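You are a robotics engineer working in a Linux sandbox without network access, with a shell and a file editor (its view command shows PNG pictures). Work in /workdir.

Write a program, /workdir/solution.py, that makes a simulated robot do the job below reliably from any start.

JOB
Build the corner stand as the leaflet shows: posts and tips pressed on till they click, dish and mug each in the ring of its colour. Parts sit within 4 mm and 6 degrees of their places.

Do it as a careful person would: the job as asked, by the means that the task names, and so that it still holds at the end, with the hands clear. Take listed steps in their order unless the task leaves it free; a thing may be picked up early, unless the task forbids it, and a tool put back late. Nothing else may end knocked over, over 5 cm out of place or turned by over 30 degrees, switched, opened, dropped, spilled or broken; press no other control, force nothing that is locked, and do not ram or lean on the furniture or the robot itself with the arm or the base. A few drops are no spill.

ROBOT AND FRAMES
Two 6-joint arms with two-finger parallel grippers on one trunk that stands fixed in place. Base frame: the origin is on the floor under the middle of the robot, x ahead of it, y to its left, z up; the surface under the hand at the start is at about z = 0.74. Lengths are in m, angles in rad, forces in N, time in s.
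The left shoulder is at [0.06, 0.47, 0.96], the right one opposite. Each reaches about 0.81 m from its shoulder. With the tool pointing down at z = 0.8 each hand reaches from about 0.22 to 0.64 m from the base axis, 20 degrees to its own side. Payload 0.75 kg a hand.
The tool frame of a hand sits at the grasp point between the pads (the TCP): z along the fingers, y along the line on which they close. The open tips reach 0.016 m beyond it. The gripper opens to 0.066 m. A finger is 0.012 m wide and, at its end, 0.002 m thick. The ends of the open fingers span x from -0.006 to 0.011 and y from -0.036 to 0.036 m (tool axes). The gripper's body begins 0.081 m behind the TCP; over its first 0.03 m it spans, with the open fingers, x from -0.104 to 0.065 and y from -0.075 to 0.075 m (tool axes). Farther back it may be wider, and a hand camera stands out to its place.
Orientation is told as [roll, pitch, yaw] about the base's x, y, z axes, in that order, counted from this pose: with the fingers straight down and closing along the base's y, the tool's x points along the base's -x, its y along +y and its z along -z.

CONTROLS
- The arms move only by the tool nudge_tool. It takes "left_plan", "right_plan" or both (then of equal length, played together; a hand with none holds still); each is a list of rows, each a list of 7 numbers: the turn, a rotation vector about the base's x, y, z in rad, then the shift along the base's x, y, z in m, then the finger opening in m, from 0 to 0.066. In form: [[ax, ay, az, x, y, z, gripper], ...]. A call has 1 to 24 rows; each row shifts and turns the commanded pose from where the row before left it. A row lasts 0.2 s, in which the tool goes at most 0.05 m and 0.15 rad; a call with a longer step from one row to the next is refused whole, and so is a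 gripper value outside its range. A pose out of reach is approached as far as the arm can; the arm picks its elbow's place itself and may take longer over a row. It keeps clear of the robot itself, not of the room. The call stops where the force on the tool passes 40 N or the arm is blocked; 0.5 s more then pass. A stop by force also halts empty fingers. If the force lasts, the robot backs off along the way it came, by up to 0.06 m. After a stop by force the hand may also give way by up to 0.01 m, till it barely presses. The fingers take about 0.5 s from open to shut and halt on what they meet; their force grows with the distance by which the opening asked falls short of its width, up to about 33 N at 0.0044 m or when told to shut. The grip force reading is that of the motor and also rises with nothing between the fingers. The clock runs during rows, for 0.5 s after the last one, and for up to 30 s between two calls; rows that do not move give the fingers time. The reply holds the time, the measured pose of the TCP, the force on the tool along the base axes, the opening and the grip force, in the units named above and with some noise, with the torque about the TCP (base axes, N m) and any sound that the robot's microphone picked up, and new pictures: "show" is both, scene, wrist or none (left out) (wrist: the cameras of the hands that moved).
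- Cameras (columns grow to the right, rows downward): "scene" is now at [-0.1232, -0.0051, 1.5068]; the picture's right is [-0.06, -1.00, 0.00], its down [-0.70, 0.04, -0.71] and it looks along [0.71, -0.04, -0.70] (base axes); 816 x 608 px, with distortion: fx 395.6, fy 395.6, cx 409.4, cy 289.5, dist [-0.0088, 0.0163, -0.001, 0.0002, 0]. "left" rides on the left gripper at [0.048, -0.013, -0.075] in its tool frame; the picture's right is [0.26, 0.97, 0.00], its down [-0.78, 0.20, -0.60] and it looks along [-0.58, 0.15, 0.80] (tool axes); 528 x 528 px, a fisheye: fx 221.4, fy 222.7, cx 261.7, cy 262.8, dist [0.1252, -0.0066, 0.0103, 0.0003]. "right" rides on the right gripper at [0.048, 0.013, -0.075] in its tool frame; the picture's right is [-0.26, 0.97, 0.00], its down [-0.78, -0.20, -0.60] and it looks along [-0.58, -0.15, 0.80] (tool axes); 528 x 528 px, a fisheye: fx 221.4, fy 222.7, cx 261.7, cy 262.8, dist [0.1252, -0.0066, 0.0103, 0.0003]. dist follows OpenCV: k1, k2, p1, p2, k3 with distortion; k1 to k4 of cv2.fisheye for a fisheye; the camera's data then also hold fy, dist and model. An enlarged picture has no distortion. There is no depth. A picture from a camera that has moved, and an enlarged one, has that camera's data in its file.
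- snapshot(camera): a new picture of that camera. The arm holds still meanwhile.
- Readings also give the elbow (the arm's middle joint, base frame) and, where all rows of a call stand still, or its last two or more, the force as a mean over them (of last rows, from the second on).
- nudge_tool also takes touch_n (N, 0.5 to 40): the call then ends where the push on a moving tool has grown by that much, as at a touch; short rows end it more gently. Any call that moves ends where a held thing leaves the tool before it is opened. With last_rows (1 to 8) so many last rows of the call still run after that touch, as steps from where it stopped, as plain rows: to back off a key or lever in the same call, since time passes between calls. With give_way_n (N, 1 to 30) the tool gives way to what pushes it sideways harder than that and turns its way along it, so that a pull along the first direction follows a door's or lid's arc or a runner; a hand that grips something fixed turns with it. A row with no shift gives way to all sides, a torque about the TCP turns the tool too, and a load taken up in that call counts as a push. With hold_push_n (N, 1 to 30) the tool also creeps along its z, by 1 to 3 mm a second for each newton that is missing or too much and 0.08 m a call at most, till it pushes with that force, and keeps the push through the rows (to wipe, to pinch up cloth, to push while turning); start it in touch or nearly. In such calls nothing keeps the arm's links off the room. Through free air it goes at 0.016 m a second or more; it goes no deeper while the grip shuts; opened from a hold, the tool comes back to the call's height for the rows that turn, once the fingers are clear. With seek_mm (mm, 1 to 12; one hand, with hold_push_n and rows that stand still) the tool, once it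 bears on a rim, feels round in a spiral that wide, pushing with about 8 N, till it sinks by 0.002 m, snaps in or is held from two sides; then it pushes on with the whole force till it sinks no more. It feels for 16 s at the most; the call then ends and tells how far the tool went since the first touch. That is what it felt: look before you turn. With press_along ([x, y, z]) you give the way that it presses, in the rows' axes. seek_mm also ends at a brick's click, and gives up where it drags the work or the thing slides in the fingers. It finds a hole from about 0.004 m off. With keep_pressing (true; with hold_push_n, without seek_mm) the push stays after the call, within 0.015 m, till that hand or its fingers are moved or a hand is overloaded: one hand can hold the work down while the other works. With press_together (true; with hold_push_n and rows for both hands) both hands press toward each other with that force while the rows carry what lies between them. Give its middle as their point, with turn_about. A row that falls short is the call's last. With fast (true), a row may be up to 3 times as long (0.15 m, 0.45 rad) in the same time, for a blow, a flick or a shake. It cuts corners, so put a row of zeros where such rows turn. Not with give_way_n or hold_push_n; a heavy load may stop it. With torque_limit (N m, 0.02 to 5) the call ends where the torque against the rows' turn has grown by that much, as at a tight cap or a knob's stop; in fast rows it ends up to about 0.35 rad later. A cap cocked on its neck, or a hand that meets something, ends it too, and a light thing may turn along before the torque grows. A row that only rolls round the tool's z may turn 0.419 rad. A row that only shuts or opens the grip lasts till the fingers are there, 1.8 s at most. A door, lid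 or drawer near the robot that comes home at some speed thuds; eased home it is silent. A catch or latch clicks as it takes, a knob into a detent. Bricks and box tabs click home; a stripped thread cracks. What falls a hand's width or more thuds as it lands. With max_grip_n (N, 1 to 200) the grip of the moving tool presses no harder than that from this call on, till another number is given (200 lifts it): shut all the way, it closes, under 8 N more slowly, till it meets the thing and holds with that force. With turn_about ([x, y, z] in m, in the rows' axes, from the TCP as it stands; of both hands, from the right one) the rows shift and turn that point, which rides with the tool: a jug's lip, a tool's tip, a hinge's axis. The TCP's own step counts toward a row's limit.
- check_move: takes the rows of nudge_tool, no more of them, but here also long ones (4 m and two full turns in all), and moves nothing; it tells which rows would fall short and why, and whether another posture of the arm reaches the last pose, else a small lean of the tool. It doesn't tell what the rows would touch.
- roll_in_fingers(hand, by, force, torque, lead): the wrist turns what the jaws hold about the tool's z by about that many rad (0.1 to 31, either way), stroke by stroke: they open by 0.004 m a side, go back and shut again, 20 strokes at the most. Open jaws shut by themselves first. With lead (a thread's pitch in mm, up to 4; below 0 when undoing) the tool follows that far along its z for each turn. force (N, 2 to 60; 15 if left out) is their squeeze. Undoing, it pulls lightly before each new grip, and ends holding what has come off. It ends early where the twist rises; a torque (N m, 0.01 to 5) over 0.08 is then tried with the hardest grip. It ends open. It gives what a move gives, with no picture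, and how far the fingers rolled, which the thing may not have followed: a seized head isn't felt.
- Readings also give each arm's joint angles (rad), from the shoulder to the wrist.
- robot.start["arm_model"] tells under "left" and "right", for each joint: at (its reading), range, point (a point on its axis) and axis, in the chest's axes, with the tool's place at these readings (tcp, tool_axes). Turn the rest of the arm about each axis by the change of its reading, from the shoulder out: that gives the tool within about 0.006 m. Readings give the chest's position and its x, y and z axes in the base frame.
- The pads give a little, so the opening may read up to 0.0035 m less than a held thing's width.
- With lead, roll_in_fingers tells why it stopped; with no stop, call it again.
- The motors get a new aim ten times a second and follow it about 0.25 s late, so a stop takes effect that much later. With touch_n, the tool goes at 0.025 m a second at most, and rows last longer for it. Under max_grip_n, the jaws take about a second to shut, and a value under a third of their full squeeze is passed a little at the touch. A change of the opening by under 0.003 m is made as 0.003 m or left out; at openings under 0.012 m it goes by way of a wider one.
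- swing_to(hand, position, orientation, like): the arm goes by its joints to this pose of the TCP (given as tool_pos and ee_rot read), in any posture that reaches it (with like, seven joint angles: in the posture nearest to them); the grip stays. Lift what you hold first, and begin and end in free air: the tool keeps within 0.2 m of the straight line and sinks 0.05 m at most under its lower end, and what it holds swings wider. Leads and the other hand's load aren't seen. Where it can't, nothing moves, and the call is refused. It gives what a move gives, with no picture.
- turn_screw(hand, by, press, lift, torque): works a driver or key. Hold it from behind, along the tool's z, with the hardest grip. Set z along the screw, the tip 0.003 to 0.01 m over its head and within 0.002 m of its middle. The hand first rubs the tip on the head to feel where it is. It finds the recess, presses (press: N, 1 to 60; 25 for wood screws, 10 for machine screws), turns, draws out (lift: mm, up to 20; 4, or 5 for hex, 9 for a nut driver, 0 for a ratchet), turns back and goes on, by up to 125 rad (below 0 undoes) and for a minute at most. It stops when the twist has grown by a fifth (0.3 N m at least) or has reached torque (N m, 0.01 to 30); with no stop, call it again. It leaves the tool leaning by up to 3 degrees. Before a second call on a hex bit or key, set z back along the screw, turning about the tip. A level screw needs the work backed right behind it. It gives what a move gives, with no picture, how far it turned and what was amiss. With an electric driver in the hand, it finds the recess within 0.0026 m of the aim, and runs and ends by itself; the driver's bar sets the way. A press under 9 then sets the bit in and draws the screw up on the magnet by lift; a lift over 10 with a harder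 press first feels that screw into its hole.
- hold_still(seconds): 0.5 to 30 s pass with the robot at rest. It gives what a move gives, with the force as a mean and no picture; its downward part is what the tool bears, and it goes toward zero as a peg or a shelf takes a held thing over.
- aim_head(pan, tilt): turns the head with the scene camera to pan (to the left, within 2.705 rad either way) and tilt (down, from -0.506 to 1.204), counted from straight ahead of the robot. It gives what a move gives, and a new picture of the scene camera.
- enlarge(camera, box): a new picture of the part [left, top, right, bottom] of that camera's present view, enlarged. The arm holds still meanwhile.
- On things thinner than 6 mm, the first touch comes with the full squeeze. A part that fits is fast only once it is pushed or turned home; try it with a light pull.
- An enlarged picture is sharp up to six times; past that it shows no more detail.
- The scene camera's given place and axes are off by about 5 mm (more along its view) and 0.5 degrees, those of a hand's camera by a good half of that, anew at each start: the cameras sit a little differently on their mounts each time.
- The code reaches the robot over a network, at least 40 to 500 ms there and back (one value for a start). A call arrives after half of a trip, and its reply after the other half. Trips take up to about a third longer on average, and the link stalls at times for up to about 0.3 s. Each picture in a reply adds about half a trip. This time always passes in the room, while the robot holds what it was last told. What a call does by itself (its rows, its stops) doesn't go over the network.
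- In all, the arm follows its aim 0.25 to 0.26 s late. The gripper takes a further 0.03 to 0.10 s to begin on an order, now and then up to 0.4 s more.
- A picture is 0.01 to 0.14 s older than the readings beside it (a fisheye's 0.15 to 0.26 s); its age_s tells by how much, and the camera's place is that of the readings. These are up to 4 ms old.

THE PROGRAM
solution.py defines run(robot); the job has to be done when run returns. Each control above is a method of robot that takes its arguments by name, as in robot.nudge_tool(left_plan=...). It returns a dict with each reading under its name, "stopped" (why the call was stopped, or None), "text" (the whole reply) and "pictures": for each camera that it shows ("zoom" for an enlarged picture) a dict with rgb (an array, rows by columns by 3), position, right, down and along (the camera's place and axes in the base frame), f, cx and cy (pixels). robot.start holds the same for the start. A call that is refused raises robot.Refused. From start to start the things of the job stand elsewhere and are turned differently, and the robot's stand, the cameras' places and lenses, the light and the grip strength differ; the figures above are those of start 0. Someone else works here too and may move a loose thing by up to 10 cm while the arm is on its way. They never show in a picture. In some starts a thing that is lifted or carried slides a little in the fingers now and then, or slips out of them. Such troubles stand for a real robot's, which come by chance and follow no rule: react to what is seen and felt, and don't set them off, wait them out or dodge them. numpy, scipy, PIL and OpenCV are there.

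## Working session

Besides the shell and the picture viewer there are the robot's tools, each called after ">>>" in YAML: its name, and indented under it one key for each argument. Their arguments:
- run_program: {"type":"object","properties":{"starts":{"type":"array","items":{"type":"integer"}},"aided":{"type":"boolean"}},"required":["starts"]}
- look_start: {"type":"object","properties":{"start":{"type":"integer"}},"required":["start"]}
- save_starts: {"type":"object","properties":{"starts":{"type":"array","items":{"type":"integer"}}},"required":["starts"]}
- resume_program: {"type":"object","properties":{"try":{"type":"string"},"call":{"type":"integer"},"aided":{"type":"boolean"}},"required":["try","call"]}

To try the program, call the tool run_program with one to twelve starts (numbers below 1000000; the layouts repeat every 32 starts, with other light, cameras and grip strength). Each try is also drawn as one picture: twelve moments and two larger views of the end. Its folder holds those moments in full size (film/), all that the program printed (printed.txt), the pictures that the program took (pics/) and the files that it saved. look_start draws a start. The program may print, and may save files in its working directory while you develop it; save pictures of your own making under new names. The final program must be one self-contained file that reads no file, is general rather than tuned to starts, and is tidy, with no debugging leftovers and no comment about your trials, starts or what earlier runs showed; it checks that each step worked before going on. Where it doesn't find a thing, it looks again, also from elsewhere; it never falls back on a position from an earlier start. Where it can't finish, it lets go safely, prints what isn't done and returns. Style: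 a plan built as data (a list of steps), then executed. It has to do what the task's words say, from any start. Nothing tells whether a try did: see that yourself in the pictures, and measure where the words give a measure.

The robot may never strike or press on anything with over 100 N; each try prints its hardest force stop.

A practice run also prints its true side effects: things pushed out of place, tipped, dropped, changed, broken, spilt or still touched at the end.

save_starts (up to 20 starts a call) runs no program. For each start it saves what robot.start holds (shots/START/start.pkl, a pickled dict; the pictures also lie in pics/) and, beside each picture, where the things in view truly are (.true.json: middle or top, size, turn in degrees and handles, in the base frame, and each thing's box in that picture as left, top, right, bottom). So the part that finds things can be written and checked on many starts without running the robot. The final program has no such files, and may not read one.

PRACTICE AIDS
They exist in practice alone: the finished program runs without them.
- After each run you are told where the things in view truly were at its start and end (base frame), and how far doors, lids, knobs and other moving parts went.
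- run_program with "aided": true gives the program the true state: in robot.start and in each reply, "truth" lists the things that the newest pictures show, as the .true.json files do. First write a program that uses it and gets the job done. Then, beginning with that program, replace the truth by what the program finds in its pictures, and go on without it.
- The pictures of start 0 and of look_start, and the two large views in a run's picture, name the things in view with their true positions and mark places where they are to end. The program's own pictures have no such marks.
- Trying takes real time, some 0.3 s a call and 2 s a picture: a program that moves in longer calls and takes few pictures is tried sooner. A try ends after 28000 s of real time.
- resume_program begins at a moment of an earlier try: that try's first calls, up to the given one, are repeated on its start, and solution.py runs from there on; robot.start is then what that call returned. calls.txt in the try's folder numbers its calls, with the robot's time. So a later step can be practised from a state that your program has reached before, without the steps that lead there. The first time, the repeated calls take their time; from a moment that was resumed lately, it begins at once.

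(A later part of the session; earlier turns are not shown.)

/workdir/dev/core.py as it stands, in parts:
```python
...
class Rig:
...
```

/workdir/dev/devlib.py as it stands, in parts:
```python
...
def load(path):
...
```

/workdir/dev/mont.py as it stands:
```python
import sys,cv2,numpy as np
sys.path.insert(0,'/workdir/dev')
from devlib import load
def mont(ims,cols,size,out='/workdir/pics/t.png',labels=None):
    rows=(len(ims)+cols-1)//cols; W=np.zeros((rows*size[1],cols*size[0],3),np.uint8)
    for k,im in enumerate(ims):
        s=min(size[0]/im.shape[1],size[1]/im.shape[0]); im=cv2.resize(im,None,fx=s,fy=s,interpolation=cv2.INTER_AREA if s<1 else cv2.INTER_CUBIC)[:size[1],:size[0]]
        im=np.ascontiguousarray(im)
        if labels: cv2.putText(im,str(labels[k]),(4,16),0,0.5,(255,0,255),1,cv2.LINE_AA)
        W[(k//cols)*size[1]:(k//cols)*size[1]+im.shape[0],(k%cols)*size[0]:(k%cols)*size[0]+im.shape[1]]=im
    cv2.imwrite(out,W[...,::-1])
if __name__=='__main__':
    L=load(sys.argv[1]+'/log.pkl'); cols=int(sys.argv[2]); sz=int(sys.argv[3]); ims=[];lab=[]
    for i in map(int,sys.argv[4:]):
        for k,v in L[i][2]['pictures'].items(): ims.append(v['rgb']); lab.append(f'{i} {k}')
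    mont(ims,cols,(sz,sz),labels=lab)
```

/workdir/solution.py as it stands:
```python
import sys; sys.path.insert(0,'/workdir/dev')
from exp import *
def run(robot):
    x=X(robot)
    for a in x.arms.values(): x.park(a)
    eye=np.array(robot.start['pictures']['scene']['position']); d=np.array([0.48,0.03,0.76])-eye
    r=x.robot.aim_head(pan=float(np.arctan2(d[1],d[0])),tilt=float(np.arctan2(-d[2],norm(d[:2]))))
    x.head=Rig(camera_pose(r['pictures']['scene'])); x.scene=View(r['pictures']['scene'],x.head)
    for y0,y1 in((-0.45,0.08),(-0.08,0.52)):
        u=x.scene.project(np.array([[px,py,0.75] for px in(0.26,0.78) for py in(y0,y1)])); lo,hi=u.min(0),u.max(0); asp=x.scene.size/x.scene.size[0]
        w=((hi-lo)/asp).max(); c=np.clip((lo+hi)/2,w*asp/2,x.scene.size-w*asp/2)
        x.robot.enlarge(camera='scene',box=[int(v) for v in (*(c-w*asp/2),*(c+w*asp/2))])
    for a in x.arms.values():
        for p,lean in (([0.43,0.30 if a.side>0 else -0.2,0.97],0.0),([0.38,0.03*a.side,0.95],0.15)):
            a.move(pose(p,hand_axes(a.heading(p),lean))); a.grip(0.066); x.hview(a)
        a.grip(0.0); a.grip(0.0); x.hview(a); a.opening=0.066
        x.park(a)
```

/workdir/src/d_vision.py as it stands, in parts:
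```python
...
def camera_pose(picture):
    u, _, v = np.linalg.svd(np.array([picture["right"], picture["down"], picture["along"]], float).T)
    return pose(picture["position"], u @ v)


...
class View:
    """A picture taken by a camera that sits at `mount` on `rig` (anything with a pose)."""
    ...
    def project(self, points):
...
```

View /workdir/pics/t.png

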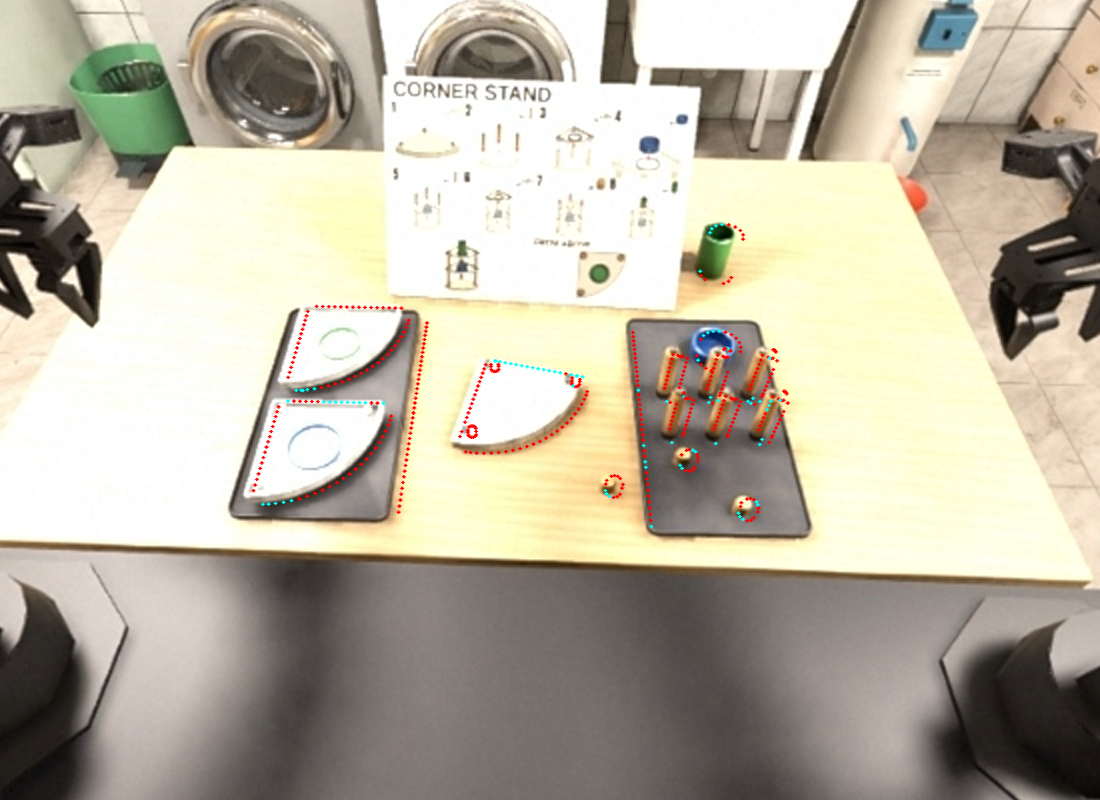

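```bash
cd /workdir && cat runs/012_start0/solution.py runs/013_start0/solution.py; tail -32 runs/012_start0/printed.txt | cut -c1-220; cat runs/013_start0/printed.txt | cut -c1-200 | tail -22; python3 -c "
import pickle,json
s=pickle.load(open('shots/0/start.pkl','rb'));print(s['arm_model']['left']); print(s['arm_model']['right'])
for k in (2,30,31):
    for t in json.load(open(f'shots/{k}/pics/000_scene.true.json')):
        if t.get('tilt'): print(k,t)
"
```

```text
import sys; sys.path.insert(0,'/workdir/dev')
from exp import *
def run(robot):
    x=X(robot); x.begin(); a=x.arms['right']; base,=x.all('base')
    posts=sorted(x.all('post'),key=lambda t:-norm(t.place-a.shoulder))
    for post,peg,lean in zip(posts,[(G0['pa'],G0['pa']),(G0['pa'],G0['pb']),(G0['pb'],G0['pa'])],(0.58,0.4,0.25)):
        grasp=lambda up=0: pose(post.place+(0.068+up)*UP,hand_axes(a.heading(post.place),lean))
        high=lambda: pose(post.place+0.2*UP,hand_axes(a.heading(post.place),0.2))
        a.opening=0.04; assert a.move(shifted(a.pose,[0,0,max(0,0.95-a.pose[2,3])]),high(),grasp(0.06)); a.grip(0.04); x.locate(a)
        assert a.move(grasp(0.03)); a.grip(0.04); x.locate(a,10)
        assert a.move(grasp(0.0),stride=0.015); n=x.robot.n; ok=a.settle(grasp(),across=0.001); print('settle',ok,x.robot.n-n,mm(twist_between(a.pose,grasp())),'q5',a.joints[4])
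        a.grip(0); say('grip',a); post.holder=a.hand; a.held=post
        assert a.move(shifted(a.pose,0.02*UP),stride=0.008); say('lift',a); assert a.move(high())
        def goal(up):
            seat=apply(base.pose,[*peg,G0['slab']]); inh=inv(a.pose)@post.pose
            R=hand_axes(a.heading(seat),lean); R=swing(R@inh[:3,2],UP)@R
            return pose(seat+up*UP-R@inh[:3,3],R),inh[:3,3],seat
        assert a.move(goal(0.11)[0],goal(0.035)[0]); a.grip(0); x.locate(a,15)
        def look(tag):
            seat=goal(0)[2]; pts=[seat+[dx,dy,0] for dx in(-0.03,0.03) for dy in(-0.03,0.03)]+[apply(post.pose,[0,0,0.06])]
            views=[x.hview(a,pts),x.sview(pts)]; b=(a.pose,post.pose,base.pose)
            E,C=fit(views,x.things,[post,base],{a.hand:a.doubt()+spread(0.001,0.01),post:spread(0.003,0.05),base:spread(0.001,1e-4,1e-4,0.003)},(14,10,7,5,3)); x.save(views,E,tag)
            print('  fit',[(e.support(),len(e.local)) for e in E],'hand',mm(twist_between(b[0],a.pose)),'post',mm(twist_between(b[1],post.pose)),'base',mm(twist_between(b[2],base.pose)[:3]))
            print('     off',mm(post.place-seat),'lean %.1f'%np.degrees(lean_of(post.pose)),'truth',x.truth(x.robot.snapshot(camera='right'),'bamboo post',post.centre))
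            return C,b
        for up in (0.024,0.018):
            C,_=look('place'); a.learn(C[a.hand])
            g,pt,seat=goal(up); n=x.robot.n; ok=a.settle(g,pt); print('   settle',ok,x.robot.n-n,mm(post.place-seat),mm(twist_between(a.pose,g)))
        up=0.018
        for F in (1,2,3,4,6,8,11,14,17,20,23,26,29,32,35):
            up=min(up,post.place[2]-seat[2]); g,pt,seat=goal(up-0.002 if F<5 else up) if F<5 else (shifted(g,(up-lastup)*UP),pt,seat); lastup=up-0.002 if F<5 else up
            a.bear(g,pt,-F*UP); say(f'push {F}',a); print('     ',mm(post.place-seat),'lean %.1f'%np.degrees(lean_of(post.pose)),'dq',((a.aim-a.joints-a.sag)*1e3).round(0),'tau',-(a.jacobian(a.joints).T@np.r_[a.reading('ft_force'),a.reading('torque')]).round(2))
            snap='heard' in a.reply['text']
            if F in(4,14,23) or snap:
                C,b=look(f'F{F}'); a.hand.pose,post.pose,base.pose=b
            if snap or a.reply['stopped']: break
        a.bear(a.pose,pt,0*UP); say('relax',a)
        a.grip(0.04); say('open',a); post.holder=a.held=None; post.pose=pose(seat)
        assert a.move(shifted(a.pose,0.1*UP)); r=x.robot.snapshot(camera='scene'); print('TRUTH',x.truth(r,'bamboo post',post.centre),post.centre)
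import sys; sys.path.insert(0,'/workdir/dev')
from exp import *
def shelf_job(x,a,shelf,seat,lean):
    base,=x.all('base')
    # arc point whose tangent runs along the heading
    phi=np.radians(41.25); local=np.array([np.cos(phi),np.sin(phi),0])*(0.14*np.cos(np.radians(3.75))-0.001)+[0,0,G0['sf']+0.0175]
    tang=phi+np.pi/2
    def grasp(frame,up=0):
        h=yaw_of(frame)+tang; h=h if abs(wrap(h-a.heading(frame[:3,3])))<np.pi/2 else h+np.pi
        return pose(apply(frame,local)+up*UP,hand_axes(h,lean))
    print('heading',np.degrees(a.heading(shelf.place)),np.degrees(wrap(yaw_of(shelf.pose)+tang)))
    a.opening=0.025; assert a.move(grasp(shelf.pose,0.2),grasp(shelf.pose,0.08)); a.grip(0.025); x.locate(a)
    assert a.move(grasp(shelf.pose,0.025)); a.grip(0.025); x.locate(a,10)
    assert a.move(grasp(shelf.pose),stride=0.012); print(a.settle(grasp(shelf.pose),across=0.001),mm(twist_between(a.pose,grasp(shelf.pose))),a.joints); x.locate(a,6)
    a.grip(0); say('grip',a); shelf.holder=a.hand; a.held=shelf
    assert a.move(shifted(a.pose,0.02*UP),stride=0.008); say('lift',a)
    assert a.move(shifted(a.pose,(seat[2,3]+0.05-shelf.place[2])*UP)); a.grip(0); say('up',a)
    posts=[t for t in x.all('post') if norm(t.place[:2]-base.centre[:2])<0.1]
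    def look(tag,reaches=(14,10,7,5,3),sp=spread(0.002,0.03)):
        pts=[apply(f,p) for f in(shelf.pose,base.pose) for p in([0,0,0],[.14,0,0],[0,.14,0],[.1,.1,0.02])]
        views=[x.hview(a),x.sview(pts)]; b=(a.pose,shelf.pose,x.head.pose)
        E,C=fit(views,x.things,[shelf,base]+posts,{a.hand:a.doubt(),shelf:sp,x.head:spread(0.001,0.002)},reaches); x.save(views,E,tag); a.learn(C[a.hand])
        print('  fit',[(e.thing.kind[:4],e.support(),len(e.local)) for e in E],'hand',mm(twist_between(b[0],a.pose)),'shelf',mm(twist_between(b[1],shelf.pose)),'head',mm(twist_between(b[2],x.head.pose)))
        print('     off',mm(twist_between(seat@pose((.05,.05,0)),shelf.pose@pose((.05,.05,0)))),'model',apply(shelf.pose,[.07,.07,.0145]),'truth',x.truth(x.robot.snapshot(camera='scene'),shelf.kind,shelf.centre))
    look('lifted',(24,14,10,7,5,3),spread(0.003,0.06))
    goal=lambda up: shifted(seat,up*UP)@inv(shelf.pose)@a.pose
    pt=lambda: apply(inv(a.pose)@shelf.pose,[.05,.05,0])
    assert a.move(goal(0.05),goal(0.025)); a.grip(0)
    for up in (0.018,0.012):
        look('hover'); n=x.robot.n; ok=a.settle(goal(up),pt(),angle=0.008); print('   settle',ok,x.robot.n-n,mm(twist_between(seat@pose((.05,.05,0)),shelf.pose@pose((.05,.05,0)))))
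    for up in (0.009,0.006,0.003,0.0,-0.003):
        a.move(goal(up)); say(f'down {up}',a); print('     ',mm(twist_between(seat@pose((.05,.05,0)),shelf.pose@pose((.05,.05,0)))))
    look('down')
    a.grip(0.02); say('open',a); shelf.holder=a.held=None
    assert a.move(shifted(a.pose,0.05*UP)); a.grip(0.02); look('released')
def run(robot):
    x=X(robot,0); x.begin(); a=x.arms['left']; base,=x.all('base'); shelf,=x.all('soap shelf')
    shelf_job(x,a,shelf,base.pose@pose((0,0,0.02+0.087)),0.3)
    x.park(a); print([t for t in x.robot.snapshot(camera='scene')['truth'] if 'soap sh' in t['name']])
loc 0.68 [ 0.1 -0.2  0.5  0.1  0.1  0.1]
settle True 0 [ 0.7 -0.2  0.2 -0.1 -0.1 -0.4] q5 0.5727046224935504
grip t 104.9 F [0.8 0.  2.8] T [ 0.    0.07 -0.02] gap 0.0164 32.9 | None []
lift t 106.4 F [-0.1  0.8 -2.9] T [ 0.06 -0.07  0.  ] gap 0.0164 33.1 | None []
loc 0.81 [-1.6  0.5 -0.5  0.5  0.2  0.7]
  fit [(82, 91), (107, 111), (54, 56), (102, 129)] hand [ 1.3 -1.1 -1.1 -0.4 -0.4 -0.2] post [ 2.1  0.7 -2.3 -2.5  0.2 -0.1] base [ 2.5 -1.9  0. ]
     off [ 0.   1.1 33.6] lean 2.2 truth ([0.377, 0.034, 0.841], 1)
   settle False 6 [-0.3 -0.2 22.3] [-1.7 -2.5  1.5  2.2 -1.6 -0.2]
  fit [(86, 90), (74, 80), (55, 60), (107, 118)] hand [-0.2 -0.1 -0.1  0.5  0.  -0.3] post [-0.5  0.1  0.8  0.5  0.1 -0.4] base [ 0.2 -0.3  0. ]
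     off [-0.7 -0.1 23.1] lean 2.5 truth ([0.38, 0.032, 0.83], 1)
   settle False 6 [ 0.8  0.  15.3] [-2.5 -2.4  2.6  2.  -1.4 -0.1]
push 1 t 129.9 F [3.7 4.9 1. ] T [-0.02  0.06 -0.02] gap 0.0164 32.8 | None []
      [ 0.2 -1.   1.7] lean 0.8 dq [  2. -13.  17.  -3.   0.  -0.] tau [ 0.29  1.34  2.08  0.03  1.19 -0.03]
push 2 t 131.3 F [1.4 2.7 9.1] T [-0.11  0.1   0.01] gap 0.0164 32.7 | None []
      [2.  1.7 1.6] lean 0.5 dq [ 1. 16. 11. -1.  5. -3.] tau [-0.18  5.64  3.8  -0.07  0.92  0.  ]
push 3 t 132.7 F [2.2 2.9 9.8] T [-0.1   0.06  0.  ] gap 0.0164 33.3 | None []
      [2.  1.8 1.6] lean 0.6 dq [ 0. 20. 10. -1. 10. -4.] tau [0.17 6.16 4.25 0.05 1.11 0.  ]
push 4 t 134.1 F [0.8 1.9 7.1] T [0.05 0.01 0.  ] gap 0.0164 33.2 | None []
      [1.7 1.  1.7] lean 0.4 dq [-0. 22. 13.  2.  6. -5.] tau [-0.21  4.5   3.01 -0.09  0.81 -0.01]
  fit [(73, 99), (56, 56), (23, 35), (85, 85)] hand [-0.2  0.1 -0.4 -0.1 -0.1 -0.1] post [-1.2 -0.7  0.2  0.5  0.2 -0.1] base [ 0.1 -0.2  0. ]
     off [0.5 0.4 1.9] lean 0.8 truth ([0.38, 0.031, 0.808], 1)
push 6 t 136.0 F [-0.4  1.   9.4] T [ 0.2  -0.12 -0.01] gap 0.0164 33.0 | None []
      [ 0.8 -0.3  1.4] lean 0.2 dq [ 0. 27.  8. -1. 14. -3.] tau [-0.51  5.87  3.56 -0.15  0.85 -0.01]
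push 8 t 137.3 F [-0.7  0.   9.7] T [ 0.2  -0.09 -0.02] gap 0.0164 33.3 | None []
      [ 0.3 -1.5  1. ] lean 0.1 dq [ 1. 31. 11. -2. 12. -3.] tau [-0.33  5.88  3.33 -0.13  0.64 -0.03]
push 11 t 138.7 F [ 1.3  2.3 11.7] T [-0.02 -0.06 -0.06] gap 0.0164 33.1 | None ['heard: snap']
      [-0.7 -1.5 -0. ] lean 0.2 dq [-1. 37. 15. -1. 15. -4.] tau [-0.03  7.26  4.69  0.02  1.12 -0.04]
  fit [(95, 122), (54, 54), (32, 47), (88, 88)] hand [-1.2  0.   0.6  1.  -0.2 -0.4] post [-2.4  0.6  3.3  0.1  2.1 -0.4] base [-1.7  0.9 -0. ]
     off [-3.1 -1.   3.3] lean 2.1 truth ([0.378, 0.03, 0.807], 2)
relax t 140.6 F [-1.7  0.  -2.1] T [-0.07 -0.01  0.03] gap 0.0164 33.2 | None []
open t 141.5 F [-0.8 -2.  -0.5] T [ 0.05  0.02 -0.01] gap 0.0406 0.0 | None []
TRUTH ([0.379, 0.031, 0.807], 0) [0.3794 0.031  0.805 ]
  fit [('soap', 70, 124), ('base', 31, 31), ('post', 4, 8), ('soap', 42, 86), ('base', 93, 93), ('post', 23, 24), ('post', 3, 8), ('post', 51, 72)] hand [-2.1  0.8 -1.4  0.5 -0.1 -0.5] shelf [-0.7 -0.
     off [-6.7 -2.  18.5  0.4 -0.1 -1.3] model [ 0.4347 -0.0148  0.8798] truth ([0.434, -0.015, 0.882], 1)
   settle True 4 [ 0.4  0.3 17.9 -0.2 -0.2 -0.3]
  fit [('soap', 68, 121), ('base', 34, 34), ('post', 3, 5), ('soap', 37, 82), ('base', 91, 91), ('post', 15, 15), ('post', 14, 23), ('post', 57, 86)] hand [ 0.   0.5 -0.7  0.1 -0.1 -0.2] shelf [ 0.6 -
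     off [ 0.4  0.3 17.9 -0.8 -0.6 -0.9] model [ 0.4419 -0.0122  0.8796] truth ([0.441, -0.012, 0.882], 1)
   settle False 6 [-0.1  1.   7.8 -0.4 -0.4 -0.2]
down 0.009 t 188.5 F [-4.1  7.3 -1.8] T [-0.12 -0.02 -0.01] gap 0.0023 32.8 | None []
      [-1.7 -0.   9.8  0.2  0.2 -0.1]
down 0.006 t 189.7 F [-0.9  1.1 -0.4] T [0.01 0.05 0.03] gap 0.0023 33.1 | None []
      [-1.1 -0.   5.6 -0.1  0.1 -0.1]
down 0.003 t 190.9 F [ 1.5 -3.3 -0.4] T [0.02 0.13 0.02] gap 0.0023 32.8 | None []
      [ 0.5 -1.9  2.6 -0.4 -0.3 -0.1]
down 0.0 t 192.0 F [ 0.   0.5 -0.8] T [-0.15 -0.01 -0.12] gap 0.0023 33.2 | None []
      [-0.2  0.5  0.2  0.1  0.1 -0.2]
down -0.003 t 193.2 F [-0.1 -1.2 -0.4] T [0.04 0.11 0.02] gap 0.0023 32.9 | None []
      [ 0.1  0.1 -2.5 -0.2 -0.1 -0. ]
  fit [('soap', 74, 120), ('base', 33, 33), ('post', 5, 10), ('soap', 35, 82), ('base', 96, 96), ('post', 9, 9), ('post', 41, 61)] hand [-0.2  0.1  0.2 -0.   0.1 -0.2] shelf [ 0.4 -0.   0.3  0.5  0.2 
     off [ 0.4  0.2 -2.6  0.3  0.  -0.2] model [ 0.4424 -0.0128  0.8588] truth ([0.442, -0.013, 0.861], 0)
open t 194.9 F [-1.3  3.  -0.3] T [-0.03 -0.01 -0.02] gap 0.0203 0.1 | None []
  fit [('soap', 186, 199), ('base', 21, 21), ('soap', 128, 199), ('base', 93, 93), ('post', 9, 9), ('post', 0, 4), ('post', 38, 59)] hand [-0.3  0.2  1.4 -0.1 -0.   0.2] shelf [-1.1 -0.5 -0.9 -0.3 -0.
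     off [ 0.7  0.2 -3.2  0.3 -0.7 -0.1] model [ 0.4424 -0.0128  0.858 ] truth ([0.442, -0.013, 0.86], 0)
[{'name': 'soap shelf', 'centre': [0.442, -0.013, 0.86], 'size': [0.14, 0.14, 0.029], 'yaw': -78.0, 'tilt': 0, 'foot_top_z': [0.845, 0.874]}]
{'at': [1.01927, 0.83287, 0.0, 0.62012, 0.00297, 1.70746, 1.01281], 'range': [[-3.05433, 3.05433], [-1.81514, 1.22173], [0.0, 0.0], [0.03491, 3.10669], [-3.05433, 3.05433], [-1.8326, 2.19911], [-3.05433, 3.05433]], 'point': [[0.06, 0.47, -0.0481], [0.06, 0.47, 0.0], [0.06, 0.47, 0.0], [0.1973, 0.2468, 0.1578], [0.3013, 0.0776, 0.1813], [0.3534, -0.0069, 0.193], [0.3521, -0.0054, 0.0883]], 'axis': [[0.0, 0.0, -1.0], [0.8518, 0.5239, 0.0], [0.0, 0.0, 0.0], [0.8518, 0.5239, 0.0], [-0.5203, 0.8459, -0.1175], [0.852, 0.5236, -0.003], [0.0125, -0.0146, 0.9998]], 'slides': [False, False, False, False, False, False, False], 'tcp': [0.3509, -0.004, -0.0067], 'tool_axes': [[-0.9999, 0.006, 0.0118], [0.0061, 0.9999, 0.0145], [-0.0117, 0.0146, -0.9998]]}
{'at': [0.22131, 0.00942, 0.0, 1.59331, -0.00122, 1.55317, 0.21834], 'range': [[-3.05433, 3.05433], [-1.81514, 1.22173], [0.0, 0.0], [0.03491, 3.10669], [-3.05433, 3.05433], [-1.8326, 2.19911], [-3.05433, 3.05433]], 'point': [[0.06, -0.47, -0.048], [0.06, -0.47, 0.0], [0.06, -0.47, 0.0], [0.1208, -0.4563, 0.2994], [0.3159, -0.4125, 0.2931], [0.4134, -0.3905, 0.2899], [0.4119, -0.391, 0.1852]], 'axis': [[0.0, 0.0, 1.0], [-0.2194, 0.9756, 0.0], [0.0, 0.0, 0.0], [-0.2194, 0.9756, 0.0], [0.9751, 0.2193, -0.0318], [-0.2195, 0.9756, -0.0012], [-0.0136, -0.0043, -0.9999]], 'slides': [False, False, False, False, False, False, False], 'tcp': [0.4107, -0.3914, 0.0902], 'tool_axes': [[-0.9999, -0.0021, 0.0129], [-0.0022, 1.0, -0.0043], [-0.0129, -0.0043, -0.9999]]}Traceback (most recent call last):
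  File "<string>", line 6, in <module>
    if t.get('tilt'): print(k,t)
       ^^^^^
AttributeError: 'str' object has no attribute 'get'
```

```bash
cd /workdir && python3 - <<'E'
import json,sys
sys.path.insert(0,'dev')
from core import *
d=json.load(open('shots/2/pics/000_scene.true.json')); print(type(d), list(d)[:5] if isinstance(d,dict) else '')
ims=[]
for k in (2,30,31):
    L=load(f'runs/014_start{k}/log.pkl')
    for t in L[3][2]['truth']:
        if t.get('tilt') or 'leaf' in t['name']: print(k,t)
        if t.get('tilt'):
            head=Rig(camera_pose(L[3][2]['pictures']['scene'])); v=View(L[4][2]['pictures']['zoom'],head); u=v.project(np.array(t['centre'])).astype(int)
            ims.append(v.rgb[u[1]-50:u[1]+50,u[0]-50:u[0]+50])
            for i in (8,11,18,21):
                h='left' if i<15 else 'right'; p=L[i][2]['pictures'][h]; v=View(p,Rig(camera_pose(p))); u=v.project(np.array(t['centre'])).astype(int)
                if i in (11,18,21): ims.append(np.pad(v.rgb,((50,50),(50,50),(0,0)))[max(u[1],0):u[1]+100,max(u[0],0):u[0]+100])
mont(ims,4,(330,330))
for k in range(32):
    st=pickle.load(open(f'shots/{k}/start.pkl','rb'))
    d=json.load(open(f'shots/{k}/pics/000_scene.true.json')); ts=d['things'] if 'things' in d else list(d.values())[0]
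    for t in ts:
        if 'leaf' in t['name'] and k<6: print(k,t)
E
```

```text
<class 'dict'> ['time_s', 'things']
2 {'name': 'post tip', 'centre': [0.395, -0.154, 0.749], 'size': [0.02, 0.02, 0.022], 'yaw': -8.0, 'tilt': 87, 'foot_top_z': [0.737, 0.762]}
30 {'name': 'post tip', 'centre': [0.485, 0.016, 0.749], 'size': [0.02, 0.02, 0.022], 'yaw': 170.0, 'tilt': 87, 'foot_top_z': [0.737, 0.762]}
31 {'name': 'post tip', 'centre': [0.443, -0.036, 0.749], 'size': [0.02, 0.02, 0.022], 'yaw': -177.0, 'tilt': 87, 'foot_top_z': [0.735, 0.764]}
```

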